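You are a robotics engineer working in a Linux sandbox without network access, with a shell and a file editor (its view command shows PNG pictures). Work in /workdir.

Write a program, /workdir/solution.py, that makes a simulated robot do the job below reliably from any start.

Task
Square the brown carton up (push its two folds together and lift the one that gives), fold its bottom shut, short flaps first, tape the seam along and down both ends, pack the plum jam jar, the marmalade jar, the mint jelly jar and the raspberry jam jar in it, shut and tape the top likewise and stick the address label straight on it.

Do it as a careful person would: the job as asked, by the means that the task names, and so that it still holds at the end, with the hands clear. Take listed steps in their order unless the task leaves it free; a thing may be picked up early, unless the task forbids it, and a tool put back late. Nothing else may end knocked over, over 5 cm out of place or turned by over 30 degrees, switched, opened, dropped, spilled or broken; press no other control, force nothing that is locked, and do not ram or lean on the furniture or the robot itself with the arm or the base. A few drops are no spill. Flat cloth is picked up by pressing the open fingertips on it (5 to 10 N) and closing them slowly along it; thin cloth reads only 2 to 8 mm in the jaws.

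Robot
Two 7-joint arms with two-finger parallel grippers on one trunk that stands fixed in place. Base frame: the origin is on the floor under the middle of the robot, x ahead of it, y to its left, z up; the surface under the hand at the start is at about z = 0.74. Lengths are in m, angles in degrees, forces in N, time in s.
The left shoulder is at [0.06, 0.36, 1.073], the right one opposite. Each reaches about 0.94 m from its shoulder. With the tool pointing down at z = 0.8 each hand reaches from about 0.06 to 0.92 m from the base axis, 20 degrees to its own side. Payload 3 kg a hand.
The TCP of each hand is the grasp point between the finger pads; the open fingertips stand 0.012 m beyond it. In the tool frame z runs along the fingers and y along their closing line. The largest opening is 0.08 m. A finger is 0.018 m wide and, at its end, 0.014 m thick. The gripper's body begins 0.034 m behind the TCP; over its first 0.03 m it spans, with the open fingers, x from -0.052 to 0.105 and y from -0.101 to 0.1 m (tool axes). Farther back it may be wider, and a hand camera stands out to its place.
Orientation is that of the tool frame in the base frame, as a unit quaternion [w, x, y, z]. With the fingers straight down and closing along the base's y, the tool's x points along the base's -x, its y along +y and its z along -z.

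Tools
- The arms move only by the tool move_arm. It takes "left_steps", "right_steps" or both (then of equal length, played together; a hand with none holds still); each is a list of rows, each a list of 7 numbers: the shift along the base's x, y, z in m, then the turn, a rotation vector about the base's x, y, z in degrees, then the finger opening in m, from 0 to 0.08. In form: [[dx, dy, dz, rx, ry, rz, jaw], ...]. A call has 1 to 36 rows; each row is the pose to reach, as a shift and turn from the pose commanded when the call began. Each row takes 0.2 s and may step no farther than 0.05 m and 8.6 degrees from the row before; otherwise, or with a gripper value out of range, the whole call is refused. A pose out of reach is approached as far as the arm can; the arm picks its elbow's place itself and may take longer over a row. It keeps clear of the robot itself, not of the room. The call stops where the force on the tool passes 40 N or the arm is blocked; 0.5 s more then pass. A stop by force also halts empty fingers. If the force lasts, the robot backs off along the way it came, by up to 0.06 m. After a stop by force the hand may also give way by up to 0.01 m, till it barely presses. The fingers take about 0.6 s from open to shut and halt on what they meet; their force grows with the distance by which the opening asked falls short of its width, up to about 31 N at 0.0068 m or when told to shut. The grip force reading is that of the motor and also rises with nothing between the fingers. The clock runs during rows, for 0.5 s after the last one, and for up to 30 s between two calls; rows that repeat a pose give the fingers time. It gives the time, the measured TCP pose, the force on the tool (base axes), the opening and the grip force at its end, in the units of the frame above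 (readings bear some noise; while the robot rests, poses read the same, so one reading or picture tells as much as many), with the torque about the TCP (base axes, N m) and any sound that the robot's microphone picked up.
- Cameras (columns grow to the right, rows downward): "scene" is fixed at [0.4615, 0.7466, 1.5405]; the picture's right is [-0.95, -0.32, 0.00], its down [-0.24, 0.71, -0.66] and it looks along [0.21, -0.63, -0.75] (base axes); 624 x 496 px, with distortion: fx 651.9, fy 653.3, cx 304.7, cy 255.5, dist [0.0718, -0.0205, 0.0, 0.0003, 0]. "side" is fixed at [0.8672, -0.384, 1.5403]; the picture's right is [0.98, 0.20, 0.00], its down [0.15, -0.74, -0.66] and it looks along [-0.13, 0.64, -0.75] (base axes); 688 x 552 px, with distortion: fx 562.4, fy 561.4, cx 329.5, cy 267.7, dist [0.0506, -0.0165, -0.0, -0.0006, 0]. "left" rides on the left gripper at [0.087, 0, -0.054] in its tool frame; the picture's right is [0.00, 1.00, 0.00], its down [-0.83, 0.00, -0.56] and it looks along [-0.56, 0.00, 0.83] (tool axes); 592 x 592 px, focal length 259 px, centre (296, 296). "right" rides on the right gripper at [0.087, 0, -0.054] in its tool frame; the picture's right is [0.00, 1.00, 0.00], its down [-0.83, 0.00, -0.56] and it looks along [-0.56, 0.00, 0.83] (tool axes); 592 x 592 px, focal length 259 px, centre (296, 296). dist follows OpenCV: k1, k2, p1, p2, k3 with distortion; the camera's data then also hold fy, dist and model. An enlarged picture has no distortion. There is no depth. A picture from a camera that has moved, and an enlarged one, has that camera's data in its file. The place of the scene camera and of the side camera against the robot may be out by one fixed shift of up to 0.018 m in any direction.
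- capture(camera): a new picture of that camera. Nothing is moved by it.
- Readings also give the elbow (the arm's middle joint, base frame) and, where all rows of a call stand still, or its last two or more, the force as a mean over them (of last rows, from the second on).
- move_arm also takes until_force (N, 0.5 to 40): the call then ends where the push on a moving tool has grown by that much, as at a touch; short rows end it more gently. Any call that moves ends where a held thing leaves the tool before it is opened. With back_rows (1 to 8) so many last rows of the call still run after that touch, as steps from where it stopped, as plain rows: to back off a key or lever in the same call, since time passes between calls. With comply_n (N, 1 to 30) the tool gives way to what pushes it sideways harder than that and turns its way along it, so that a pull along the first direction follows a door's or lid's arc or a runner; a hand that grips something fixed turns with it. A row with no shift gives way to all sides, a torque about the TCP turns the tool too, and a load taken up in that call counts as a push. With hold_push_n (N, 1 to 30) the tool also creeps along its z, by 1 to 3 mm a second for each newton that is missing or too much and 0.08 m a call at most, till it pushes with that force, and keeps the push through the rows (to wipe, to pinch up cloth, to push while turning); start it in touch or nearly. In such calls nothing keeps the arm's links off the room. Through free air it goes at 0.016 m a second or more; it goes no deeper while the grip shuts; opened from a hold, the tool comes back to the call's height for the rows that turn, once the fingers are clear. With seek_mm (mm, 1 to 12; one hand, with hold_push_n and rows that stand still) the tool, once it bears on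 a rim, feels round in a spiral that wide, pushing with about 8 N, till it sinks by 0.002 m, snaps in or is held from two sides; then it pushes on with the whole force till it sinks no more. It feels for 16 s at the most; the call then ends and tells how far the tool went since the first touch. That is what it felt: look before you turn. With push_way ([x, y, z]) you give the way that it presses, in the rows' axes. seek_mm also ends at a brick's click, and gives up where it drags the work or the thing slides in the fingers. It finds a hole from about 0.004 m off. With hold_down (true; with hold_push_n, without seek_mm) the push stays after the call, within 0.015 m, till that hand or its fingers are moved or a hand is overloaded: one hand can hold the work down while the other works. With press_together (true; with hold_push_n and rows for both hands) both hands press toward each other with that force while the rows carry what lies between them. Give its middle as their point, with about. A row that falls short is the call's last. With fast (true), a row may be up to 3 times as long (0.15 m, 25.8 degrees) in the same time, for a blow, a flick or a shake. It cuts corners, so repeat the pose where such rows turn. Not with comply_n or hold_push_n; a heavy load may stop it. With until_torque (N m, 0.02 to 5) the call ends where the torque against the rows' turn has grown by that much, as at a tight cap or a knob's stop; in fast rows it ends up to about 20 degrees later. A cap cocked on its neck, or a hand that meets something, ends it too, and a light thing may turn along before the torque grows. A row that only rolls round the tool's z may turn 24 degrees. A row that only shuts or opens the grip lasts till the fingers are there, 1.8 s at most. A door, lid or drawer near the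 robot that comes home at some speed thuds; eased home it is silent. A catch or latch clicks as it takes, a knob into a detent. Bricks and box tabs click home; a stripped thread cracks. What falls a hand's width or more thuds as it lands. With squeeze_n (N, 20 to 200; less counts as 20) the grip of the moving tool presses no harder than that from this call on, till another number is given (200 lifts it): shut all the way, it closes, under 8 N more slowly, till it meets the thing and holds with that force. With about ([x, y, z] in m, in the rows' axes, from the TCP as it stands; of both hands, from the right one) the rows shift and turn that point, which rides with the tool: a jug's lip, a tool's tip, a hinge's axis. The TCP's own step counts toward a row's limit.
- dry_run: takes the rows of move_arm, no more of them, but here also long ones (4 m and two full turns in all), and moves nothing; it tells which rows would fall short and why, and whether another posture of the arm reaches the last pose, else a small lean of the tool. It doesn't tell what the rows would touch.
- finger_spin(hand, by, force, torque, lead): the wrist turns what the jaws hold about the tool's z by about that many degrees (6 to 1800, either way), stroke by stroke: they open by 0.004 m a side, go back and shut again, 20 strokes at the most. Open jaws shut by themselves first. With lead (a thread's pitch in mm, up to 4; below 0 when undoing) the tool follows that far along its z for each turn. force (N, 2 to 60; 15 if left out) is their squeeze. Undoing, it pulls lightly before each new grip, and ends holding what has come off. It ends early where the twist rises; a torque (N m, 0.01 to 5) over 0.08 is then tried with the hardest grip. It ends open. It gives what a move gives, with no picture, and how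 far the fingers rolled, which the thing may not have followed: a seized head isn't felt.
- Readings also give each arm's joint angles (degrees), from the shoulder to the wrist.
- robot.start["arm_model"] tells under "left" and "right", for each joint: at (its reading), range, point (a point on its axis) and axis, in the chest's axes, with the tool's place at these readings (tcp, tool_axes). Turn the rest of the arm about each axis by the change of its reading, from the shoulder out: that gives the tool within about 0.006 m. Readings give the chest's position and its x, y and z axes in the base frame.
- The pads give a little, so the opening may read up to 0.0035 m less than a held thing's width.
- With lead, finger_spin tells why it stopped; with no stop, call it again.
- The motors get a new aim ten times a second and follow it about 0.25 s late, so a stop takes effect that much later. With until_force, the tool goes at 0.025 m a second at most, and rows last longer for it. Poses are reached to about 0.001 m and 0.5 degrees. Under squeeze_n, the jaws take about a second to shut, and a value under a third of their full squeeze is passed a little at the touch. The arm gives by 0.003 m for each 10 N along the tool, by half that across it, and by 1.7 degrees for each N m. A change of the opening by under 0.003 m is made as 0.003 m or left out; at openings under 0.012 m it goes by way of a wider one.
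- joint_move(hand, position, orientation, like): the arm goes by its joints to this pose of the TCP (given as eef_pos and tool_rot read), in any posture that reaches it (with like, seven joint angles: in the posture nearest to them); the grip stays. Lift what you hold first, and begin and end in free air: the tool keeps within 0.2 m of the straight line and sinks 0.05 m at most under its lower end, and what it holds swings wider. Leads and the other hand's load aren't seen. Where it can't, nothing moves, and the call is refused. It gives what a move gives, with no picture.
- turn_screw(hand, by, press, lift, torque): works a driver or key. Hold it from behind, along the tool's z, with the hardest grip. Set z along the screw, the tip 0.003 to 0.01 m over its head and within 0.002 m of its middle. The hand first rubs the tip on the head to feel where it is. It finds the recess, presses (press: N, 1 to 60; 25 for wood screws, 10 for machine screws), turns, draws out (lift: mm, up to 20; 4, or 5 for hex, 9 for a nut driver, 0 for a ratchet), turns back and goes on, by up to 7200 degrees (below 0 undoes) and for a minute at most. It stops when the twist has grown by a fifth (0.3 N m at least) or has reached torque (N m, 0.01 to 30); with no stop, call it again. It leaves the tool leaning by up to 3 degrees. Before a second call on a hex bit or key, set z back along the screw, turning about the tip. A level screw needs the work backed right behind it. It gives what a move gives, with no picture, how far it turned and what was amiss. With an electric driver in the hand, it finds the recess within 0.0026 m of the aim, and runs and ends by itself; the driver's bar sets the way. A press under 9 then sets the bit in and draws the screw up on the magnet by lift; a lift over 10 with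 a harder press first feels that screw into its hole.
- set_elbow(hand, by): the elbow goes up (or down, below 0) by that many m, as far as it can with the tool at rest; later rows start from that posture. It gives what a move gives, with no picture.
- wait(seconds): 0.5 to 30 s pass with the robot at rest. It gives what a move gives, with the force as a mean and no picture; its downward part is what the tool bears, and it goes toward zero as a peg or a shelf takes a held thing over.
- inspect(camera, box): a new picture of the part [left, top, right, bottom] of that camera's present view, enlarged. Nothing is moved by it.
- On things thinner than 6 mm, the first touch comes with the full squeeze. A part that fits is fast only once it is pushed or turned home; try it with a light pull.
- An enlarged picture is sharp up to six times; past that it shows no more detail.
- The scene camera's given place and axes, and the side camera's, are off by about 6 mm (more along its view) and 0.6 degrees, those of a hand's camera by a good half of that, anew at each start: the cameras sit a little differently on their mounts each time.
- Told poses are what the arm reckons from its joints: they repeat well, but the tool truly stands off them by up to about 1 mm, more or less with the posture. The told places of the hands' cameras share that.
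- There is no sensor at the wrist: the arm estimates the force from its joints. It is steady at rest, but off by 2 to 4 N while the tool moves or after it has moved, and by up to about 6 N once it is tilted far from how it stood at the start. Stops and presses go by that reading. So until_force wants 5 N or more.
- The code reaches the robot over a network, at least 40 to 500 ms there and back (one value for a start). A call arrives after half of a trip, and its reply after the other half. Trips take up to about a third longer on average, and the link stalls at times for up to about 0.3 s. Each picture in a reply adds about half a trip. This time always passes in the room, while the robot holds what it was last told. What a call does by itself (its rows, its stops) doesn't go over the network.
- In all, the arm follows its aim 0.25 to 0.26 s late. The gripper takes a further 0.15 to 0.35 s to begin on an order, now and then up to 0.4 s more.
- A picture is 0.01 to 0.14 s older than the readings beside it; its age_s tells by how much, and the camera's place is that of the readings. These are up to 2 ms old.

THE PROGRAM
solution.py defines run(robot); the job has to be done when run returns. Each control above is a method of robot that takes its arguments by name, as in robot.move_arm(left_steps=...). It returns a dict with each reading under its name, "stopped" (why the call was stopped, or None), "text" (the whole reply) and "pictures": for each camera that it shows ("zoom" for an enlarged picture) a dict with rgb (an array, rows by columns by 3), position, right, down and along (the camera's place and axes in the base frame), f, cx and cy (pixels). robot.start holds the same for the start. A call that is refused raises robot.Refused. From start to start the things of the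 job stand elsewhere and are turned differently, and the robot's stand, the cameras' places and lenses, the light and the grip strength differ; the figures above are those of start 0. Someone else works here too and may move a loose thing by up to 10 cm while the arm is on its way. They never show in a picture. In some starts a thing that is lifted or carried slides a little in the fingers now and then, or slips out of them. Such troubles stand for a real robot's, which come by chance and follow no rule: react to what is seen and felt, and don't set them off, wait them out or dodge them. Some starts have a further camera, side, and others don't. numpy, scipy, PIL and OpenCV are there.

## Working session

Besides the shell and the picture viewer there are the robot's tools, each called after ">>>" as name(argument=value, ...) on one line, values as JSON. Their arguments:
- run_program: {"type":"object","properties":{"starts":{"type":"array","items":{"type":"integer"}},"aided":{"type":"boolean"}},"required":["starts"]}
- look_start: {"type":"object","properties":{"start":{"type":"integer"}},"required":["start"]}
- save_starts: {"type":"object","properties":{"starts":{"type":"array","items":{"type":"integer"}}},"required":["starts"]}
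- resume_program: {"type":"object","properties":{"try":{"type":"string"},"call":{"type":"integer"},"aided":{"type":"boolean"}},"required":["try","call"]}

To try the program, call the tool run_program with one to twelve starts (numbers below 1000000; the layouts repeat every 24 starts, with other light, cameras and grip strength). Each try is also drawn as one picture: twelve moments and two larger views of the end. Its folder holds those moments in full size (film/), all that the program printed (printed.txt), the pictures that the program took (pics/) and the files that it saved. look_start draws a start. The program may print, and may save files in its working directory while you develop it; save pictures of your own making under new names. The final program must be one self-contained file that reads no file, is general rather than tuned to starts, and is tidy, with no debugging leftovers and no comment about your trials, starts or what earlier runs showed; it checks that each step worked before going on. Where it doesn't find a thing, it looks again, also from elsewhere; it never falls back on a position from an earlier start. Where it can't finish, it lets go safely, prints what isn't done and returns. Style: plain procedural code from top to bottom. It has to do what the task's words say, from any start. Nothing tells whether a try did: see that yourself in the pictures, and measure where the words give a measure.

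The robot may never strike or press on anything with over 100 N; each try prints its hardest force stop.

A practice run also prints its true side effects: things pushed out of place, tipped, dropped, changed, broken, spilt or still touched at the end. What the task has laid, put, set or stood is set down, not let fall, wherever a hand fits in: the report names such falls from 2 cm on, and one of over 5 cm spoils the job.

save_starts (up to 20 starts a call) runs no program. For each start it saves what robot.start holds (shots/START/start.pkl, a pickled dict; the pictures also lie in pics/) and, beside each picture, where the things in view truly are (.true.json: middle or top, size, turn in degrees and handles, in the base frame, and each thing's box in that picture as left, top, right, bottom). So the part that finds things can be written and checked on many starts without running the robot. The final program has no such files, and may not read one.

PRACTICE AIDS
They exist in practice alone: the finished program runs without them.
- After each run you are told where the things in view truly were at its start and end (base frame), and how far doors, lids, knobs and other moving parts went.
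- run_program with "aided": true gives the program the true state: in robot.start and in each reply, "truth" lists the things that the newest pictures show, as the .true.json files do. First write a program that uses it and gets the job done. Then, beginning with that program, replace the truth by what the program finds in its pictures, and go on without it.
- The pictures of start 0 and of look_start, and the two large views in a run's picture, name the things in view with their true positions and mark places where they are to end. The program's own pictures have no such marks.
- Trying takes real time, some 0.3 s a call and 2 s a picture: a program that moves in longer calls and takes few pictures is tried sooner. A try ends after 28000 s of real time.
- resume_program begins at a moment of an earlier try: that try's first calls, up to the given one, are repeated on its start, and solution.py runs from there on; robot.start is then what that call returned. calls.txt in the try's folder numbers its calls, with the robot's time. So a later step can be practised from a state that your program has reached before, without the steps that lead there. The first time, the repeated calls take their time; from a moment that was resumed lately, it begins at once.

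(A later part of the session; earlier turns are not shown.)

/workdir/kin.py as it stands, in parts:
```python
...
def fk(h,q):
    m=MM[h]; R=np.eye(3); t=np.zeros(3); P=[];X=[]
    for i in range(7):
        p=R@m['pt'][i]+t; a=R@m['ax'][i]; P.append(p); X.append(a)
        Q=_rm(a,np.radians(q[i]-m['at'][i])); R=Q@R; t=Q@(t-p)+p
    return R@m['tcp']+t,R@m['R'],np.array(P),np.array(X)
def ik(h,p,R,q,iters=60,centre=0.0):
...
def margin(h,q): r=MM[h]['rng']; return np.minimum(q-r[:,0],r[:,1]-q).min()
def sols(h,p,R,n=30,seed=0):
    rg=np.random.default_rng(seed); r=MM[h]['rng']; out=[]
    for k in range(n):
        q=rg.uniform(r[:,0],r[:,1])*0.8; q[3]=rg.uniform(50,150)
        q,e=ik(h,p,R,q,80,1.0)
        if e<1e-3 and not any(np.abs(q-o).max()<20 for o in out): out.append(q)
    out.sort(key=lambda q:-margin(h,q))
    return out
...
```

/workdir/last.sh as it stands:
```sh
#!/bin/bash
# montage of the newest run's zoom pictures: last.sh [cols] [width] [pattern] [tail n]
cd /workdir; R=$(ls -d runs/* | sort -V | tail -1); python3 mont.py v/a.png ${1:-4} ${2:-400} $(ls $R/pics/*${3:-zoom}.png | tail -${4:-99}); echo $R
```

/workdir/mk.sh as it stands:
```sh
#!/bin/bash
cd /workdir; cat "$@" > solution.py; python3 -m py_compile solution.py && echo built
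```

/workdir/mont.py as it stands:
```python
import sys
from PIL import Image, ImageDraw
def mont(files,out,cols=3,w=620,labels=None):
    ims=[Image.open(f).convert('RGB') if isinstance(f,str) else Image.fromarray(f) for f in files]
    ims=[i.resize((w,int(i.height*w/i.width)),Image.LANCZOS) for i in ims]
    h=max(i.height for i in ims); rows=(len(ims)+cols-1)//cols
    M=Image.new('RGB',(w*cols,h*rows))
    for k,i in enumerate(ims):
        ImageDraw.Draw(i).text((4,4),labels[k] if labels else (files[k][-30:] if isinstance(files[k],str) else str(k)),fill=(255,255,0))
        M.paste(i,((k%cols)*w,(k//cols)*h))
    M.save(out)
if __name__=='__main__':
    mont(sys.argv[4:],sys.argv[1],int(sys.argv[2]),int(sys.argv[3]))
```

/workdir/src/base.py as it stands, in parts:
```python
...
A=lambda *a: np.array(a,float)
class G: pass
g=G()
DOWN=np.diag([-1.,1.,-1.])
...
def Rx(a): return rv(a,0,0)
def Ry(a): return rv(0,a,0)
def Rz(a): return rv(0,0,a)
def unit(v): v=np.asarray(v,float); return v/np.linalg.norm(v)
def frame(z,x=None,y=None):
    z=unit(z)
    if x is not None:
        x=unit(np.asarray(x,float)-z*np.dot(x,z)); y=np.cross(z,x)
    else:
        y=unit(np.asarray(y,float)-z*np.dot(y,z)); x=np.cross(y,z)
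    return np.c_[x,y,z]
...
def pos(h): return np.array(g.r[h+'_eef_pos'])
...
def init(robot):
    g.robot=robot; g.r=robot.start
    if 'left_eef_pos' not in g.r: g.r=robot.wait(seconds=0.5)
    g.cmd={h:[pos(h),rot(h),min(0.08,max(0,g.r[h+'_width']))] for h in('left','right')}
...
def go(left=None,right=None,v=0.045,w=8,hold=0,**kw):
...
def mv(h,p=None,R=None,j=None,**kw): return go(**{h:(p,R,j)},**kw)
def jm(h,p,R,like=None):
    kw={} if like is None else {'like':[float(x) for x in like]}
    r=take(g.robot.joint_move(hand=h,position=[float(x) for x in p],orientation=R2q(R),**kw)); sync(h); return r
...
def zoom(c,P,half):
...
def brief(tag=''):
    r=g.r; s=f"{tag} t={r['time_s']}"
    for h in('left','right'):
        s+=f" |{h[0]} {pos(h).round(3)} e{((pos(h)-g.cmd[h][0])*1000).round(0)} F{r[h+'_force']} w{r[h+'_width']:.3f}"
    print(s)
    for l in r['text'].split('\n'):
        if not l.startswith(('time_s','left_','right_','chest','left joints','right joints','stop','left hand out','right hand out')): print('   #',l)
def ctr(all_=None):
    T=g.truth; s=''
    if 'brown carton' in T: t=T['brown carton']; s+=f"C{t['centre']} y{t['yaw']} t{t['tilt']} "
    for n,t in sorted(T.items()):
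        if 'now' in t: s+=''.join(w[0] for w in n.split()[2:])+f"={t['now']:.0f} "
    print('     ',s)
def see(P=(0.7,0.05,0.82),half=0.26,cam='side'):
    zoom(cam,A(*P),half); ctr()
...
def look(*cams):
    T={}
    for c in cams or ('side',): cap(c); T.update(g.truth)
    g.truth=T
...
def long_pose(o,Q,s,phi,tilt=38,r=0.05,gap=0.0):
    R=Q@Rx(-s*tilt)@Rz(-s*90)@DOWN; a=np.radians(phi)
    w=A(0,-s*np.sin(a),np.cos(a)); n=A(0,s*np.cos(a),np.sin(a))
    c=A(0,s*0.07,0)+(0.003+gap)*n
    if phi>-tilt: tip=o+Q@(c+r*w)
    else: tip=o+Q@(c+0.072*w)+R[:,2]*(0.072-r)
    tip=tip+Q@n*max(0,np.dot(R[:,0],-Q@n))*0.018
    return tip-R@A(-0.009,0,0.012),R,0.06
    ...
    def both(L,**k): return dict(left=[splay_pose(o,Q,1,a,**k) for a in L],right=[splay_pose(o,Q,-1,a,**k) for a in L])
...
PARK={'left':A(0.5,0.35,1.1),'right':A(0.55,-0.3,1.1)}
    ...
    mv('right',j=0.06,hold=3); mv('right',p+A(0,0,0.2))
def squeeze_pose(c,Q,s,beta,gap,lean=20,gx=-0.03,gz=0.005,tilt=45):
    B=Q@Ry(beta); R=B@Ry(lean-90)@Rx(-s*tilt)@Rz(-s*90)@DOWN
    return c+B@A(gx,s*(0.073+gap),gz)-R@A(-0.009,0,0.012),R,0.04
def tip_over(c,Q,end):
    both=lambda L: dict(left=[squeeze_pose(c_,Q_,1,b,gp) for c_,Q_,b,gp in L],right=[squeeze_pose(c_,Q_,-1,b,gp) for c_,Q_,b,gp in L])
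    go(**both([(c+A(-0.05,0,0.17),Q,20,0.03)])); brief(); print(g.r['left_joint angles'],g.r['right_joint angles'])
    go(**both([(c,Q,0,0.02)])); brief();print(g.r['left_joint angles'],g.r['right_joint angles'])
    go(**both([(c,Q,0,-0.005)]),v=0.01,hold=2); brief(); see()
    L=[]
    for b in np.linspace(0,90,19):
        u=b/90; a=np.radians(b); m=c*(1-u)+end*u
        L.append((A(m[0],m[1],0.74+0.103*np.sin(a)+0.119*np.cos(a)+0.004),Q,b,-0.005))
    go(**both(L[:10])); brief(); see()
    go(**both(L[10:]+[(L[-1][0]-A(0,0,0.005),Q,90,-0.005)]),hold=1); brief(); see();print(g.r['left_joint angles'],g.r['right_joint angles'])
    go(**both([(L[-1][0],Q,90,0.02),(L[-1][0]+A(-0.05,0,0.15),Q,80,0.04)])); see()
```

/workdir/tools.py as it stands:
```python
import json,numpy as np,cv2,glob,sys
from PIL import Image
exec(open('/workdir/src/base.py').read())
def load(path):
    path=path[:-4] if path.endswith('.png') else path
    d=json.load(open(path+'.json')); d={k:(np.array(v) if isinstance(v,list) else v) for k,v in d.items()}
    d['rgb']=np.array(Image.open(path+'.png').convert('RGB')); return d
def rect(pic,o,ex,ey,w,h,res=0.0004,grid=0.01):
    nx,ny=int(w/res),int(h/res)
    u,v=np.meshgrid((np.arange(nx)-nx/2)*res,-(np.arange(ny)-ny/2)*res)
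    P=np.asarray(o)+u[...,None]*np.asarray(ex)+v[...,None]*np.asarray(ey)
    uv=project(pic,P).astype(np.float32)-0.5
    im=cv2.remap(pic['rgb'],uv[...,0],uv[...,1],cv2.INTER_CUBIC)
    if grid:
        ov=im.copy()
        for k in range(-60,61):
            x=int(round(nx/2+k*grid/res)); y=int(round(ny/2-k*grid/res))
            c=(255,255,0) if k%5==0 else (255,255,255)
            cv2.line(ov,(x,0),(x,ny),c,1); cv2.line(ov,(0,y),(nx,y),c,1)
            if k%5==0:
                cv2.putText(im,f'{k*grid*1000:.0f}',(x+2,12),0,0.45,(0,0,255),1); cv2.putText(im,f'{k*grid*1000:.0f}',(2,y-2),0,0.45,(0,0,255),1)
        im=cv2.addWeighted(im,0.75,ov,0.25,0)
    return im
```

```bash
cd /workdir && python3 - <<'E'
s=open('src/base.py').read()
s=s.replace("gap,lean=20,gx","gap,lean=55,gx")
s=s.replace("    go(**both([(c+A(-0.05,0,0.17),Q,20,0.03)])); brief();","    for h,s_,like in(('left',1,[11,26,4,121,86,40,-168]),('right',-1,[56,30,-28,119,118,35,-164])): jm(h,*squeeze_pose(c+A(0,0,0.15),Q,s_,20,0.05)[:2],like)\n    brief();")
s=s.replace("(L[-1][0]+A(-0.05,0,0.15),Q,80,0.04)","(L[-1][0]+A(-0.03,0,0.15),Q,40,0.04)")
open('src/base.py','w').write(s)
E
cat >> src/base.py <<'E'
def qs(): print('   q',g.r['left_joint angles'],g.r['right_joint angles'])
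def stand_up(c,Q,end):
    """c: centre of the walls, carton on its far short end, mouth toward the robot"""
    def P(c,b,r=0.0,j=0.0):
        B=Q@Ry(b); return c+B@A(-0.107-r,-0.0715,0.0),B@frame(A(1,0,0),x=A(0,0,-1)),j
    p=P(c+A(0,0,0.2),45,0.05); jm('right',p[0],p[1],[30,30,-20,130,0,10,20]); qs()
    go(right=[P(c+A(0,0,0.03),0,0.07,0.03),P(c,0,0.04,0.03),P(c,0,0,0.03)]); brief(); qs(); see()
    go(right=P(c,0),hold=3); brief()
    L=[]
    for b in np.linspace(0,90,19):
        u=b/90; a=np.radians(b); m=c*(1-u)+end*u
        L.append(P(A(m[0],m[1],0.74+0.103*np.cos(a)+0.0495*np.sin(a)),b))
    go(right=L[:10]); brief(); see()
    go(right=L[10:],hold=1); brief(); qs(); see()
    mv('right',j=0.03,hold=2); mv('right',pos('right')+A(0,0,0.1)); see()
E
cat > src/e1.py <<'E'
def run(robot):
    init(robot)
    Q=Rz(-7); c=A(0.653,0.064,0.859)+Q@A(-0.003,0,0)
    tip_over(c,Q,A(0.65,0.04,0))
E
./mk.sh src/base.py src/e1.py; sed -n 154,162p runs/030_start17/calls.txt
cat > /tmp/k4.py <<'E'
import sys; sys.path.insert(0,'/workdir')
from kin import *
Q=Rz(-7); c=A(0.65,0.04,0.843)
h='right'
for up in(-1,1):
    def P(c,b,r=0.0,j=0.0):
        B=Q@Ry(b); return c+B@A(-0.107-r,-0.0715,0.0),B@frame(A(1,0,0),x=A(0,0,up))
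    print(up)
    p,R=P(c,0,0.04)
    for q in sols(h,p,R,40)[:5]:
        q0=q.copy(); m=999
        for b in range(0,91,10):
            p,R=P(c,b); q,e=ik(h,p,R,q,30,0.3); m=min(m,margin(h,q) if e<1e-3 else -1)
        print('  ',q0.round(0),'->',q.round(0),round(m),fk(h,q0)[2][3].round(2))
E
python3 /tmp/k4.py
```

```text
built
154 254.2 s move_arm
155 255.4 s move_arm
156 257.4 s move_arm
157 259.8 s move_arm
158 259.9 s capture
159 263.7 s move_arm
160 267.7 s move_arm
161 269.5 s move_arm
162 269.6 s capture
-1
   [ 113.   59.  -55.  129.  -92.   46. -184.] -> [ -27.   85.   97.   92.  -85.   96. -209.] -1 [ 0.01 -0.06  1.2 ]
   [ -58.  -74.  116.  129.  -81.   30. -185.] -> [-163.  -13.  164.  121.   12.   42. -209.] -1 [-0.05 -0.06  1.13]
   [  39.   37.   17.  132. -121.   92. -196.] -> [ -27.   86.   97.   92.  -85.   97. -209.] -1 [ 0.24 -0.18  1.28]
   [-63. -98. 126. 106. 128. -33. -15.] -> [-147.  -52.  164.   37.  164.  -33. -152.] -1 [-0.02 -0.06  0.98]
   [-27.  99.  61. 137. 160. 121. 104.] -> [-16.  99. 116. 166. 164. 138.  75.] -1 [ 0.36 -0.44  0.98]
1
   [  99.   46.  -41.  129. -100.   60.   -6.] -> [  33.   28.   -4.   98.    2.   54. -145.] 46 [ 0.07 -0.08  1.25]
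   [  68.   36.  -11.  131. -112.   79.  -10.] -> [  22.   28.    9.   98.   -5.   54. -140.] 45 [ 0.17 -0.13  1.28]
   [  27.   40.   29.  133. -126.   99.  -19.] -> [  -6.   35.   42.   97.  -27.   58. -127.] 35 [ 0.27 -0.21  1.27]
   [-60. -69. 118. 129. -84.  35.  -5.] -> [-113.  -36.  135.   97.   29.   59. -161.] 21 [-0.03 -0.06  1.15]
   [-149.  -39. -155.  132. -125.   97.  -18.] -> [-164.  -29. -164.   98.   -9.   55. -138.] -1 [ 0.26 -0.2   1.27]
```

```bash
cd /workdir && python3 - <<'E'
s=open('src/base.py').read()
s=s.replace("B@frame(A(1,0,0),x=A(0,0,-1)),j","B@frame(A(1,0,0),x=A(0,0,1)),j")
s=s.replace("p=P(c+A(0,0,0.2),45,0.05); jm('right',p[0],p[1],[30,30,-20,130,0,10,20]); qs()","p=P(c+A(0,0,0.2),0,0.07); jm('right',p[0],p[1],[68,36,-11,131,-112,79,-10]); qs()")
open('src/base.py','w').write(s)
E
cat > src/e1.py <<'E'
def run(robot):
    init(robot)
    Q=Rz(-7); c=A(0.653,0.064,0.859)+Q@A(-0.003,0,0)
    tip_over(c,Q,A(0.65,0.04,0))
    jm('left',PARK['left'],DOWN,[-6,-10,4,130,3,50,-5])
    stand_up(A(0.65,0.04,0.843),Q,A(0.64,0.04,0))
E
./mk.sh src/base.py src/e1.py
```

```text
built
```

>>> resume_program(try="runs/030_start17", call=158, aided=true)

```text
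start 17: the program ran to its end; ended at 298 s after 24 calls; force stops 2, the hardest at 52 N; side effects: none; picture: runs/031_start17/film.png
truly, at the start (base frame, m): brown carton middle [0.74, 0.12, 0.742], turned -90.0 degrees; plum jam jar middle [0.615, 0.32, 0.773], turned -100.0 degrees; brown carton inside top [0.698, 0.12, 0.813], turned -90.0 degrees; marmalade jar middle [0.615, 0.405, 0.773], turned -88.0 degrees; mint jelly jar middle [0.7, 0.32, 0.773], turned -76.0 degrees; raspberry jam jar middle [0.7, 0.405, 0.773], turned -64.0 degrees; address label middle [0.808, 0.37, 0.815], turned -90.0 degrees; brown carton back bottom flap middle [0.656, -0.02, 0.751], turned to 0.0 degrees (shut 90.0, open 0.0); brown carton right bottom flap middle [0.66, -0.05, 0.744], turned to -0.0 degrees (shut 90.0, open 0.0); brown carton back wall middle [0.74, -0.02, 0.751], turned to 178.0 degrees (shut 90.0, open 0.0); brown carton front bottom flap middle [0.656, 0.12, 0.742], turned to 0.0 degrees (shut 90.0, open 0.0); brown carton back top flap middle [0.824, -0.02, 0.751], turned to 0.0 degrees (shut 90.0, open 0.0); brown carton left bottom flap middle [0.66, 0.15, 0.748], turned to 0.0 degrees (shut 90.0, open 0.0); brown carton left wall middle [0.74, 0.15, 0.748], turned to 2.0 degrees (shut 90.0, open 0.0); brown carton front top flap middle [0.824, 0.12, 0.742], turned to 0.0 degrees (shut 90.0, open 0.0); brown carton left top flap middle [0.82, 0.15, 0.748], turned to 0.0 degrees (shut 90.0, open 0.0)
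truly, at the end (base frame, m): brown carton middle [0.702, 0.141, 0.859], turned 173.0 degrees; plum jam jar middle [0.615, 0.323, 0.773], turned -99.0 degrees; brown carton inside top [0.693, 0.069, 0.901], turned 173.0 degrees; marmalade jar middle [0.615, 0.405, 0.773], turned -88.0 degrees; mint jelly jar middle [0.7, 0.32, 0.773], turned -76.0 degrees; raspberry jam jar middle [0.7, 0.405, 0.773], turned -64.0 degrees; address label middle [0.808, 0.37, 0.815], turned -90.0 degrees; brown carton back bottom flap middle [0.683, 0.034, 0.907], turned to 90.3 degrees (shut 90.0, open 0.0); brown carton right bottom flap middle [0.624, 0.076, 0.903], turned to 90.0 degrees (shut 90.0, open 0.0); brown carton back wall middle [0.679, -0.001, 0.859], turned to 92.4 degrees (shut 90.0, open 0.0); brown carton front bottom flap middle [0.697, 0.105, 0.907], turned to 90.3 degrees (shut 90.0, open 0.0); brown carton right wall middle [0.589, 0.082, 0.859], turned to 87.6 degrees (shut 90.0, open 0.0); brown carton left bottom flap middle [0.756, 0.063, 0.903], turned to 90.0 degrees (shut 90.0, open 0.0); brown carton back top flap middle [0.679, -0.001, 0.775], turned to 0.0 degrees (shut 90.0, open 0.0); brown carton left wall middle [0.791, 0.058, 0.859], turned to 87.5 degrees (shut 90.0, open 0.0); brown carton right top flap middle [0.589, 0.082, 0.779], turned to -0.0 degrees (shut 90.0, open 0.0)
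truly, parts that move: brown carton back bottom flap turns from 90 (shut) to 0 (open) degrees: 0 at the start, 0 to 90.3 on the way, 90.3 at the end; brown carton right bottom flap turns from 90 (shut) to 0 (open) degrees: -0 at the start, -0 to 90 on the way, 90 at the end; brown carton back wall turns from 90 (shut) to 0 (open) degrees: 178 at the start, 92.4 to 178 on the way, 92.4 at the end; brown carton front bottom flap turns from 90 (shut) to 0 (open) degrees: 0 at the start, 0 to 90.3 on the way, 90.3 at the end; brown carton back top flap turns from 90 (shut) to 0 (open) degrees: 0 at the start, 0 to 0 on the way, 0 at the end; brown carton left bottom flap turns from 90 (shut) to 0 (open) degrees: 0 at the start, 0 to 90 on the way, 90 at the end; brown carton left wall turns from 90 (shut) to 0 (open) degrees: 2 at the start, 2 to 87.6 on the way, 87.5 at the end; brown carton front top flap turns from 90 (shut) to 0 (open) degrees: 0 at the start, -0.7 to 1.5 on the way, -0.5 at the end
866] e[ 1. -0.  0.] F[-0.6, 1.9, -0.8] w0.040
[27.6, 25.9, -18.2, 124.0, 101.0, 49.6, -184.7] [53.1, 28.8, -24.3, 120.7, 131.8, 33.2, -185.0]
 t=271.5 |l [0.63  0.156 0.866] e[1. 6. 0.] F[0.5, 10.3, 0.0] w0.040 |r [ 0.609 -0.019  0.865] e[ 0. -5. -1.] F[-1.0, -9.8, -0.1] w0.040
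      C[0.662, 0.136, 0.859] y173.0 t90 bbf=90 bw=92 fbf=90 ftf=1 lbf=90 lw=88 rbf=90 rtf=-0 rw=88 
 t=275.1 |l [0.642 0.137 0.928] e[-0.  1.  0.] F[0.4, -0.5, 0.8] w0.040 |r [ 0.623 -0.028  0.928] e[ 1. -0.  0.] F[-2.3, 0.1, 1.6] w0.040
      C[0.656, 0.13, 0.859] y171.0 t90 bbf=90 bw=92 fbf=90 ftf=0 lbf=90 lw=88 rbf=90 rtf=-0 rw=88 
  STOP stopped in row 6 (left hand): the force on the tool passed its limit at 52 N (the readings are from after the 
 t=277.0 |l [0.658 0.129 0.934] e[0. 0. 0.] F[-1.9, 0.4, 11.4] w0.038 |r [ 0.636 -0.038  0.916] e[0. 0. 0.] F[2.2, -2.6, -2.9] w0.040
      C[0.662, 0.124, 0.859] y171.0 t90 bbf=90 bw=92 fbf=90 ftf=0 lbf=90 ltf=-0 lw=88 rbf=90 rw=88 
[23.3, 41.4, -20.6, 85.4, 56.8, 93.5, -97.1] [36.4, 37.0, -23.5, 97.5, 70.2, 76.9, -89.7]
  STOP stopped in row 3 (left hand): the force on the tool passed its limit at 49 N (the readings are from after the 
      C[0.662, 0.122, 0.859] y171.0 t90 bbf=90 bw=92 fbf=90 ftf=-1 lbf=90 ltf=-0 lw=88 rbf=90 rw=88 
   q [-3.1, -20.0, 4.1, 135.5, 1.5, 64.4, -0.1] [69.1, 2.1, -9.7, 142.9, -109.6, 76.2, -32.5]
 t=288.0 |l [0.5  0.35 1.1 ] e[0. 0. 0.] F[-0.6, 0.5, 1.3] w0.036 |r [ 0.535 -0.018  0.842] e[-0.  0. -1.] F[1.1, -0.3, 0.0] w0.030
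   q [-3.1, -20.0, 4.1, 135.5, 1.5, 64.4, -0.1] [64.6, 37.9, -12.0, 126.9, -115.6, 76.3, -10.8]
      C[0.674, 0.125, 0.859] y174.0 t90 bbf=90 bw=92 fbf=90 ftf=-0 lbf=90 lw=88 rbf=90 rtf=-0 rw=88 
 t=290.0 |l [0.5  0.35 1.1 ] e[0. 0. 0.] F[-0.5, 0.2, 1.1] w0.036 |r [ 0.536 -0.018  0.843] e[ 1. -0. -0.] F[1.2, -0.8, -0.3] w0.000
 t=292.6 |l [0.5  0.35 1.1 ] e[ 0.  0. -0.] F[-0.4, 0.0, 1.0] w0.036 |r [ 0.561 -0.022  0.923] e[-0. -0. -1.] F[-0.8, 0.6, 2.4] w0.000
      C[0.679, 0.125, 0.859] y176.0 t90 bbf=90 bw=92 fbf=90 ftf=-0 lbf=90 lw=88 rbf=90 rtf=-0 rw=88 
 t=295.3 |l [0.5  0.35 1.1 ] e[ 0.  0. -0.] F[0.1, 0.3, 0.4] w0.036 |r [ 0.631 -0.031  0.896] e[-0. -0. -0.] F[-0.6, 0.6, -0.7] w0.000
   q [-3.1, -20.0, 4.1, 135.5, 1.5, 64.4, -0.1] [18.8, 31.4, 12.5, 101.9, -9.0, 47.6, -137.6]
      C[0.695, 0.129, 0.859] y176.0 t90 bbf=90 bw=92 fbf=90 ftf=-0 lbf=90 lw=88 rbf=90 rtf=-0 rw=88 
      C[0.702, 0.141, 0.859] y173.0 t90 bbf=90 bw=92 fbf=90 lbf=90 ltf=-0 lw=88 rbf=90 rtf=-0 rw=88
```

```bash
cd /workdir && ./last.sh 4 400 zoom 8
```

```text
runs/031_start17
```

View /workdir/v/a.png

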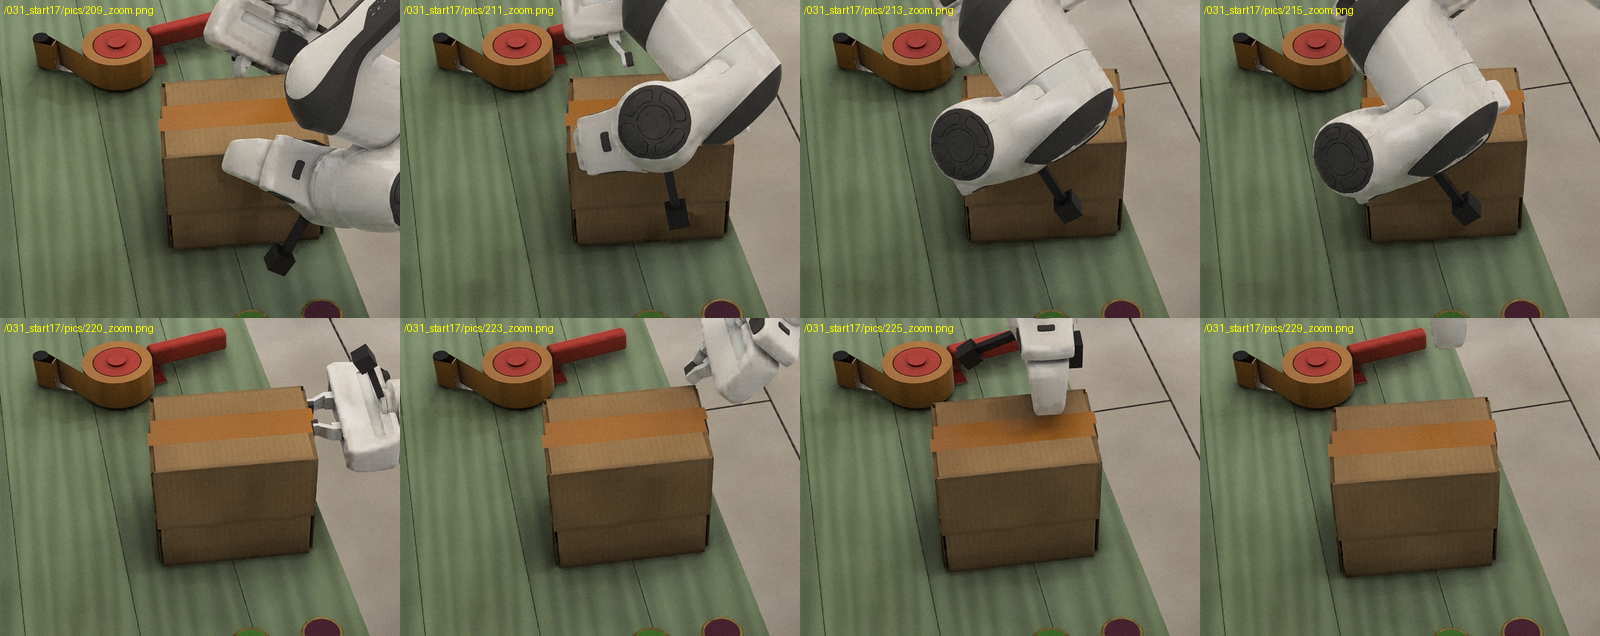

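```bash
cd /workdir && sed -n 159,168p runs/031_start17/calls.txt; head -8 runs/031_start17/printed.txt; cat > src/e1.py <<'E'
def run(robot):
    init(robot)
    Q=Rz(-7); c=A(0.653,0.064,0.859)+Q@A(-0.003,0,0)
    both=lambda L: dict(left=[squeeze_pose(c_,Q_,1,b,gp) for c_,Q_,b,gp in L],right=[squeeze_pose(c_,Q_,-1,b,gp) for c_,Q_,b,gp in L])
    go(**both([(c,Q,0,-0.005)]),v=0.01,hold=2); brief(); zoom('side',c+A(-0.03,0.07,0),0.1)
    for b in(0,3,6,10,15,20,30):
        a=np.radians(b)
        go(**both([(A(c[0],c[1],0.74+0.103*np.sin(a)+0.119*np.cos(a)+0.004),Q,b,-0.005)]),v=0.01,w=4); brief(b); zoom('side',c+A(-0.03,0.07,0),0.16); ctr()
E
./mk.sh src/base.py src/e1.py
```

```text
159 265.2 s joint_move
160 268.5 s joint_move
161 269.9 s move_arm
162 271.5 s move_arm
163 271.6 s capture
164 271.8 s inspect
165 275.1 s move_arm
166 275.2 s inspect
167 277.0 s move_arm
168 277.1 s inspect
 t=268.5 |l [0.64  0.204 1.026] e[0. 0. 0.] F[0.5, -0.1, 0.1] w0.060 |r [ 0.606 -0.069  1.025] e[0. 0. 0.] F[-1.2, -0.1, -0.3] w0.060
[30.5, 11.2, -27.3, 118.4, 62.9, 60.7, -137.0] [49.7, 7.5, -25.6, 125.1, 76.1, 34.3, -125.1]
 t=269.9 |l [0.632 0.175 0.866] e[ 0. -0.  0.] F[-2.0, 1.6, 1.1] w0.040 |r [ 0.607 -0.039  0.866] e[ 1. -0.  0.] F[-0.6, 1.9, -0.8] w0.040
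[27.6, 25.9, -18.2, 124.0, 101.0, 49.6, -184.7] [53.1, 28.8, -24.3, 120.7, 131.8, 33.2, -185.0]
 t=271.5 |l [0.63  0.156 0.866] e[1. 6. 0.] F[0.5, 10.3, 0.0] w0.040 |r [ 0.609 -0.019  0.865] e[ 0. -5. -1.] F[-1.0, -9.8, -0.1] w0.040
      C[0.662, 0.136, 0.859] y173.0 t90 bbf=90 bw=92 fbf=90 ftf=1 lbf=90 lw=88 rbf=90 rtf=-0 rw=88 
 t=275.1 |l [0.642 0.137 0.928] e[-0.  1.  0.] F[0.4, -0.5, 0.8] w0.040 |r [ 0.623 -0.028  0.928] e[ 1. -0.  0.] F[-2.3, 0.1, 1.6] w0.040
      C[0.656, 0.13, 0.859] y171.0 t90 bbf=90 bw=92 fbf=90 ftf=0 lbf=90 lw=88 rbf=90 rtf=-0 rw=88 
built
```

>>> resume_program(try="runs/031_start17", call=161, aided=true)

```text
start 17: the program ran to its end; ended at 279 s after 17 calls; force stops 0; side effects: jp carton is still touched; jp carton back is still touched; picture: runs/032_start17/film.png
truly, at the start (base frame, m): brown carton middle [0.74, 0.12, 0.742], turned -90.0 degrees; plum jam jar middle [0.615, 0.32, 0.773], turned -100.0 degrees; brown carton inside top [0.698, 0.12, 0.813], turned -90.0 degrees; marmalade jar middle [0.615, 0.405, 0.773], turned -88.0 degrees; mint jelly jar middle [0.7, 0.32, 0.773], turned -76.0 degrees; raspberry jam jar middle [0.7, 0.405, 0.773], turned -64.0 degrees; address label middle [0.808, 0.37, 0.815], turned -90.0 degrees; brown carton back bottom flap middle [0.656, -0.02, 0.751], turned to 0.0 degrees (shut 90.0, open 0.0); brown carton right bottom flap middle [0.66, -0.05, 0.744], turned to -0.0 degrees (shut 90.0, open 0.0); brown carton back wall middle [0.74, -0.02, 0.751], turned to 178.0 degrees (shut 90.0, open 0.0); brown carton front bottom flap middle [0.656, 0.12, 0.742], turned to 0.0 degrees (shut 90.0, open 0.0); brown carton back top flap middle [0.824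, -0.02, 0.751], turned to 0.0 degrees (shut 90.0, open 0.0); brown carton left bottom flap middle [0.66, 0.15, 0.748], turned to 0.0 degrees (shut 90.0, open 0.0); brown carton left wall middle [0.74, 0.15, 0.748], turned to 2.0 degrees (shut 90.0, open 0.0); brown carton front top flap middle [0.824, 0.12, 0.742], turned to 0.0 degrees (shut 90.0, open 0.0); brown carton left top flap middle [0.82, 0.15, 0.748], turned to 0.0 degrees (shut 90.0, open 0.0)
truly, at the end (base frame, m): brown carton middle [0.662, 0.137, 0.865], turned 174.0 degrees; plum jam jar middle [0.615, 0.323, 0.773], turned -99.0 degrees; brown carton inside top [0.657, 0.065, 0.906], turned 174.0 degrees; marmalade jar middle [0.615, 0.405, 0.773], turned -88.0 degrees; mint jelly jar middle [0.7, 0.32, 0.773], turned -76.0 degrees; raspberry jam jar middle [0.7, 0.405, 0.773], turned -64.0 degrees; address label middle [0.808, 0.37, 0.815], turned -90.0 degrees; brown carton back bottom flap middle [0.648, 0.03, 0.912], turned to 90.3 degrees (shut 90.0, open 0.0); brown carton front bottom flap middle [0.661, 0.101, 0.912], turned to 90.3 degrees (shut 90.0, open 0.0); brown carton back wall middle [0.641, -0.005, 0.865], turned to 92.5 degrees (shut 90.0, open 0.0); brown carton right bottom flap middle [0.588, 0.071, 0.913], turned to 90.0 degrees (shut 90.0, open 0.0); brown carton left bottom flap middle [0.72, 0.06, 0.905], turned to 90.0 degrees (shut 90.0, open 0.0); brown carton right wall middle [0.55, 0.076, 0.871], turned to 87.5 degrees (shut 90.0, open 0.0); brown carton back top flap middle [0.636, -0.005, 0.781], turned to -0.2 degrees (shut 90.0, open 0.0); brown carton front top flap middle [0.657, 0.137, 0.781], turned to 1.2 degrees (shut 90.0, open 0.0); brown carton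 left wall middle [0.753, 0.055, 0.858], turned to 87.5 degrees (shut 90.0, open 0.0)
truly, parts that move: brown carton back bottom flap turns from 90 (shut) to 0 (open) degrees: 0 at the start, 0 to 90.3 on the way, 90.3 at the end; brown carton right bottom flap turns from 90 (shut) to 0 (open) degrees: -0 at the start, -0 to 90 on the way, 90 at the end; brown carton back wall turns from 90 (shut) to 0 (open) degrees: 178 at the start, 92.4 to 178 on the way, 92.5 at the end; brown carton front bottom flap turns from 90 (shut) to 0 (open) degrees: 0 at the start, 0 to 90.3 on the way, 90.3 at the end; brown carton back top flap turns from 90 (shut) to 0 (open) degrees: 0 at the start, -0.4 to 0 on the way, -0.2 at the end; brown carton left bottom flap turns from 90 (shut) to 0 (open) degrees: 0 at the start, 0 to 90 on the way, 90 at the end; brown carton left wall turns from 90 (shut) to 0 (open) degrees: 2 at the start, 2 to 87.6 on the way, 87.5 at the end; brown carton front top flap turns from 90 (shut) to 0 (open) degrees: 0 at the start, 0 to 1.5 on the way, 1.2 at the end
 t=271.5 |l [0.63  0.156 0.866] e[ 1.  6. -0.] F[0.6, 9.6, 0.2] w0.040 |r [ 0.608 -0.018  0.865] e[-1. -4. -1.] F[-1.1, -10.4, -1.0] w0.040
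0 t=272.6 |l [0.63  0.156 0.869] e[ 0.  6. -0.] F[0.9, 9.1, -0.3] w0.040 |r [ 0.609 -0.018  0.868] e[-0. -4. -2.] F[-2.9, -8.8, 0.3] w0.040
      C[0.662, 0.136, 0.859] y173.0 t90 bbf=90 btf=-0 bw=92 fbf=90 ftf=1 lbf=90 rbf=90 rtf=-0 rw=88 
3 t=273.6 |l [0.63  0.156 0.877] e[0. 6. 0.] F[0.5, 9.2, -0.6] w0.040 |r [ 0.609 -0.018  0.875] e[-0. -4. -1.] F[-1.0, -6.9, -0.7] w0.040
      C[0.663, 0.136, 0.859] y173.0 t90 bbf=90 btf=-0 bw=92 fbf=90 ftf=1 lbf=90 rbf=90 rtf=-0 rw=88 
6 t=274.5 |l [0.631 0.156 0.883] e[1. 6. 0.] F[1.6, 8.8, -0.3] w0.040 |r [ 0.61  -0.019  0.882] e[ 0. -4. -1.] F[-3.4, -9.4, 0.3] w0.040
      C[0.663, 0.136, 0.859] y173.0 t90 bbf=90 btf=-0 bw=92 fbf=90 ftf=1 lbf=90 rbf=90 rtf=-0 rw=88 
10 t=275.5 |l [0.632 0.156 0.891] e[ 1.  5. -1.] F[1.9, 10.4, 1.1] w0.040 |r [ 0.61  -0.019  0.89 ] e[-1. -5. -1.] F[-2.7, -8.7, -1.9] w0.040
      C[0.663, 0.135, 0.859] y173.0 t90 bbf=90 btf=-0 bw=92 fbf=90 ftf=1 lbf=90 rbf=90 rtf=-0 rw=88 
15 t=276.6 |l [0.633 0.156 0.9  ] e[1. 6. 0.] F[2.0, 8.3, -0.3] w0.040 |r [ 0.612 -0.018  0.899] e[ 0. -4. -1.] F[-2.1, -7.8, -0.1] w0.040
      C[0.663, 0.136, 0.859] y173.0 t90 bbf=90 btf=-0 bw=92 fbf=90 ftf=1 lbf=90 lw=88 rbf=90 rw=88 
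20 t=277.7 |l [0.634 0.156 0.909] e[1. 6. 1.] F[0.6, 9.4, -1.3] w0.040 |r [ 0.613 -0.019  0.907] e[-0. -5. -1.] F[-0.8, -8.2, -0.7] w0.040
      C[0.663, 0.136, 0.859] y173.0 t90 bbf=90 btf=-0 bw=92 fbf=90 ftf=1 lbf=90 lw=88 rbf=90 rw=88 
30 t=279.1 |l [0.638 0.155 0.92 ] e[1. 5. 0.] F[1.7, 9.7, -0.1] w0.040 |r [ 0.616 -0.019  0.919] e[-0. -4. -1.] F[-1.6, -8.8, -0.8] w0.040
      C[0.662, 0.137, 0.865] y174.0 t90 bbf=90 btf=-0 bw=92 fbf=90 ftf=1 lbf=90 lw=88 rbf=90 rw=88
```

```bash
cd /workdir && ./last.sh 4 400 zoom 8
```

```text
runs/032_start17
```

View /workdir/v/a.png

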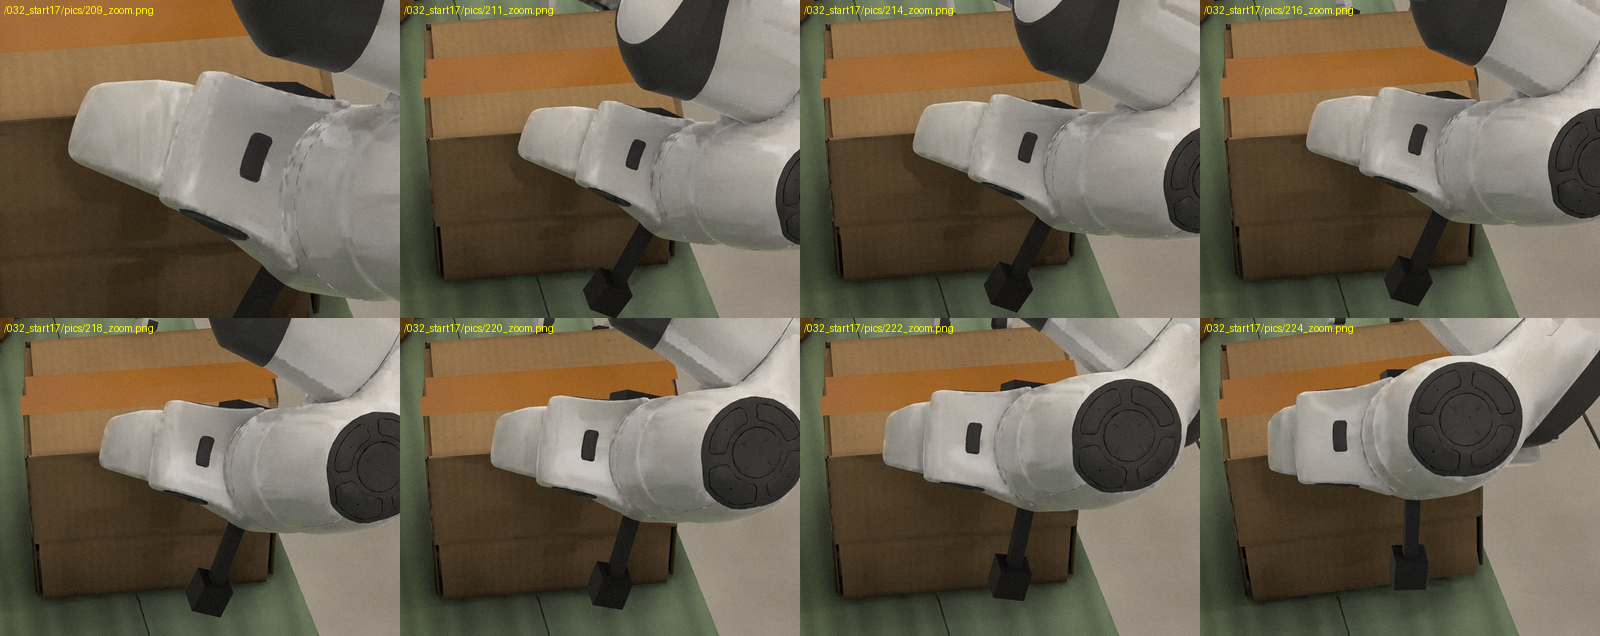

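```bash
cd /workdir && cat > src/e1.py <<'E'
def run(robot):
    init(robot)
    Q=Rz(-7); c=A(0.653,0.064,0.859)+Q@A(-0.003,0,0)
    for tilt in(45,55,38):
        both=lambda dz,gp: dict(left=squeeze_pose(c+A(0,0,dz),Q,1,0,gp,tilt=tilt),right=squeeze_pose(c+A(0,0,dz),Q,-1,0,gp,tilt=tilt))
        go(**both(0,0.015)); go(**both(0,-0.005),v=0.01,hold=2); brief(tilt)
        go(**both(-0.012,-0.005),v=0.004,hold=1); brief('down')
        go(**both(0.015,-0.005),v=0.004,hold=1); brief('up'); look(); ctr()
        go(**both(0,-0.005),v=0.004); go(**both(0,0.015))
E
./mk.sh src/base.py src/e1.py
```

```text
built
```

>>> resume_program(try="runs/031_start17", call=161, aided=true)

```text
start 17: the program ran to its end; ended at 295 s after 21 calls; force stops 0; side effects: none; picture: runs/033_start17/film.png
truly, at the start (base frame, m): brown carton middle [0.74, 0.12, 0.742], turned -90.0 degrees; plum jam jar middle [0.615, 0.32, 0.773], turned -100.0 degrees; brown carton inside top [0.698, 0.12, 0.813], turned -90.0 degrees; marmalade jar middle [0.615, 0.405, 0.773], turned -88.0 degrees; mint jelly jar middle [0.7, 0.32, 0.773], turned -76.0 degrees; raspberry jam jar middle [0.7, 0.405, 0.773], turned -64.0 degrees; address label middle [0.808, 0.37, 0.815], turned -90.0 degrees; brown carton back bottom flap middle [0.656, -0.02, 0.751], turned to 0.0 degrees (shut 90.0, open 0.0); brown carton right bottom flap middle [0.66, -0.05, 0.744], turned to -0.0 degrees (shut 90.0, open 0.0); brown carton back wall middle [0.74, -0.02, 0.751], turned to 178.0 degrees (shut 90.0, open 0.0); brown carton front bottom flap middle [0.656, 0.12, 0.742], turned to 0.0 degrees (shut 90.0, open 0.0); brown carton back top flap middle [0.824, -0.02, 0.751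], turned to 0.0 degrees (shut 90.0, open 0.0); brown carton left bottom flap middle [0.66, 0.15, 0.748], turned to 0.0 degrees (shut 90.0, open 0.0); brown carton left wall middle [0.74, 0.15, 0.748], turned to 2.0 degrees (shut 90.0, open 0.0); brown carton front top flap middle [0.824, 0.12, 0.742], turned to 0.0 degrees (shut 90.0, open 0.0); brown carton left top flap middle [0.82, 0.15, 0.748], turned to 0.0 degrees (shut 90.0, open 0.0)
truly, at the end (base frame, m): brown carton middle [0.663, 0.136, 0.859], turned 173.0 degrees; plum jam jar middle [0.615, 0.323, 0.773], turned -99.0 degrees; brown carton inside top [0.655, 0.065, 0.901], turned 173.0 degrees; marmalade jar middle [0.615, 0.405, 0.773], turned -88.0 degrees; mint jelly jar middle [0.7, 0.32, 0.773], turned -76.0 degrees; raspberry jam jar middle [0.7, 0.405, 0.773], turned -64.0 degrees; address label middle [0.808, 0.37, 0.815], turned -90.0 degrees; brown carton back wall middle [0.64, -0.006, 0.859], turned to 92.5 degrees (shut 90.0, open 0.0); brown carton back bottom flap middle [0.644, 0.03, 0.907], turned to 90.3 degrees (shut 90.0, open 0.0); brown carton front bottom flap middle [0.659, 0.101, 0.907], turned to 90.3 degrees (shut 90.0, open 0.0); brown carton back top flap middle [0.64, -0.006, 0.775], turned to -0.2 degrees (shut 90.0, open 0.0); brown carton front top flap middle [0.663, 0.136, 0.775], turned to 0.9 degrees (shut 90.0, open 0.0); brown carton right bottom flap middle [0.586, 0.072, 0.903], turned to 90.0 degrees (shut 90.0, open 0.0); brown carton right wall middle [0.551, 0.078, 0.859], turned to 87.5 degrees (shut 90.0, open 0.0); brown carton left bottom flap middle [0.718, 0.059, 0.903], turned to 90.0 degrees (shut 90.0, open 0.0); brown carton right top flap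 middle [0.551, 0.078, 0.779], turned to -0.0 degrees (shut 90.0, open 0.0)
truly, parts that move: brown carton back bottom flap turns from 90 (shut) to 0 (open) degrees: 0 at the start, 0 to 90.3 on the way, 90.3 at the end; brown carton right bottom flap turns from 90 (shut) to 0 (open) degrees: -0 at the start, -0 to 90 on the way, 90 at the end; brown carton back wall turns from 90 (shut) to 0 (open) degrees: 178 at the start, 92.4 to 178 on the way, 92.5 at the end; brown carton front bottom flap turns from 90 (shut) to 0 (open) degrees: 0 at the start, 0 to 90.3 on the way, 90.3 at the end; brown carton back top flap turns from 90 (shut) to 0 (open) degrees: 0 at the start, -0.4 to 0 on the way, -0.2 at the end; brown carton left bottom flap turns from 90 (shut) to 0 (open) degrees: 0 at the start, 0 to 90 on the way, 90 at the end; brown carton left wall turns from 90 (shut) to 0 (open) degrees: 2 at the start, 2 to 87.6 on the way, 87.6 at the end; brown carton front top flap turns from 90 (shut) to 0 (open) degrees: 0 at the start, 0 to 1.5 on the way, 0.9 at the end
45 t=272.1 |l [0.63  0.157 0.866] e[ 1.  6. -0.] F[0.2, 9.7, 0.3] w0.040 |r [ 0.609 -0.018  0.865] e[-0. -4. -1.] F[-0.9, -8.7, -0.8] w0.040
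down t=273.5 |l [0.63  0.156 0.854] e[ 1.  6. -0.] F[0.5, 9.1, 0.3] w0.040 |r [ 0.608 -0.018  0.853] e[-1. -4. -1.] F[-1.5, -8.7, -0.4] w0.040
up t=275.7 |l [0.63  0.156 0.881] e[ 1.  6. -0.] F[1.3, 10.1, 1.0] w0.040 |r [ 0.609 -0.018  0.879] e[-0. -4. -2.] F[-3.0, -9.7, -1.6] w0.040
      C[0.663, 0.136, 0.859] y173.0 t90 bbf=90 btf=-0 bw=92 fbf=90 ftf=1 lbf=90 rbf=90 rtf=-0 rw=88 
55 t=280.5 |l [0.631 0.156 0.864] e[0. 6. 0.] F[0.3, 8.8, 0.4] w0.040 |r [ 0.61  -0.019  0.862] e[-0. -4. -1.] F[-1.5, -6.9, 1.1] w0.040
down t=281.9 |l [0.632 0.156 0.852] e[1. 6. 0.] F[0.8, 8.5, 0.8] w0.040 |r [ 0.61  -0.019  0.851] e[-0. -4. -1.] F[-0.4, -7.7, 0.6] w0.040
up t=284.1 |l [0.631 0.157 0.878] e[ 0.  6. -1.] F[1.0, 9.6, -0.9] w0.040 |r [ 0.61  -0.019  0.878] e[-0. -4. -1.] F[-1.0, -9.2, -1.9] w0.040
      C[0.663, 0.136, 0.859] y173.0 t90 bbf=90 btf=-0 bw=92 fbf=90 ftf=1 lbf=90 rbf=90 rtf=-0 rw=88 
38 t=289.2 |l [0.629 0.157 0.867] e[ 1.  7. -0.] F[0.2, 9.7, -0.5] w0.040 |r [ 0.608 -0.017  0.866] e[-0. -4. -1.] F[-1.3, -7.4, -1.9] w0.040
down t=290.6 |l [0.629 0.156 0.855] e[ 1.  6. -1.] F[-0.1, 9.4, 0.3] w0.040 |r [ 0.608 -0.017  0.854] e[-0. -4. -1.] F[-2.6, -7.6, 0.6] w0.040
up t=292.8 |l [0.629 0.156 0.882] e[1. 6. 0.] F[0.7, 8.6, -0.6] w0.040 |r [ 0.608 -0.018  0.881] e[-0. -4. -1.] F[-3.3, -8.3, -1.4] w0.040
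      C[0.663, 0.136, 0.859] y173.0 t90 bbf=90 btf=-0 bw=92 fbf=90 ftf=1 lbf=90 rbf=90 rtf=-0 rw=88
```

```bash
cd /workdir && cat > src/e1.py <<'E'
def run(robot):
    init(robot)
    Q=Rz(-7); c=A(0.653,0.064,0.859)+Q@A(-0.003,0,0)
    def F(t): print(t,g.r['left_force'],g.r['right_force'],pos('left').round(3),pos('right').round(3))
    def trial(tag,tilt=45,j=0.04,roll=0,gp=-0.005,extra=0):
        def one(s,dz,gp):
            p,R,_=squeeze_pose(c+A(0,0,dz),Q,s,0,gp,tilt=tilt)
            if roll:
                tip=p+R@A(-0.009,0,0.012); w=unit(np.cross(Q[:,1],R[:,1])); M=Rot.from_rotvec(w*roll,degrees=True).as_matrix(); R=M@R; p=tip-R@A(-0.009,0,0.012)+Q@A(0,s*(j/2+0.014)*np.sin(np.radians(abs(roll))),0)
            return p,R,j
        both=lambda dz,gp: dict(left=one(1,dz,gp),right=one(-1,dz,gp))
        go(**both(0,0.015),hold=2); go(**both(0,gp),v=0.01,hold=2); F(tag)
        go(**both(-0.012,gp),v=0.004,hold=1); F('   down')
        go(**both(0,gp),v=0.004); go(**both(0,0.015))
    trial('closed',j=0.0); trial('roll',roll=12); trial('hard',gp=-0.012); trial('tilt75',tilt=72)
    R=Q@Rx(-38)@Rz(-90)@DOWN
    go(left=(pos('left')+A(0,0.02,0.12),),right=(pos('right')+A(0,-0.05,0.15),))
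    o=c+A(0,0,0.048)
    for r in(0.03,):
        go(left=long_pose(o,Q,1,90,r=r,gap=0.03)); go(left=long_pose(o,Q,1,90,r=r,gap=-0.003),v=0.01,hold=1); F('top'); look(); ctr()
        mv('left',g.cmd['left'][0]+A(0.015,0,0),v=0.004,hold=1); F('drag'); look(); ctr()
E
./mk.sh src/base.py src/e1.py
```

```text
built
```

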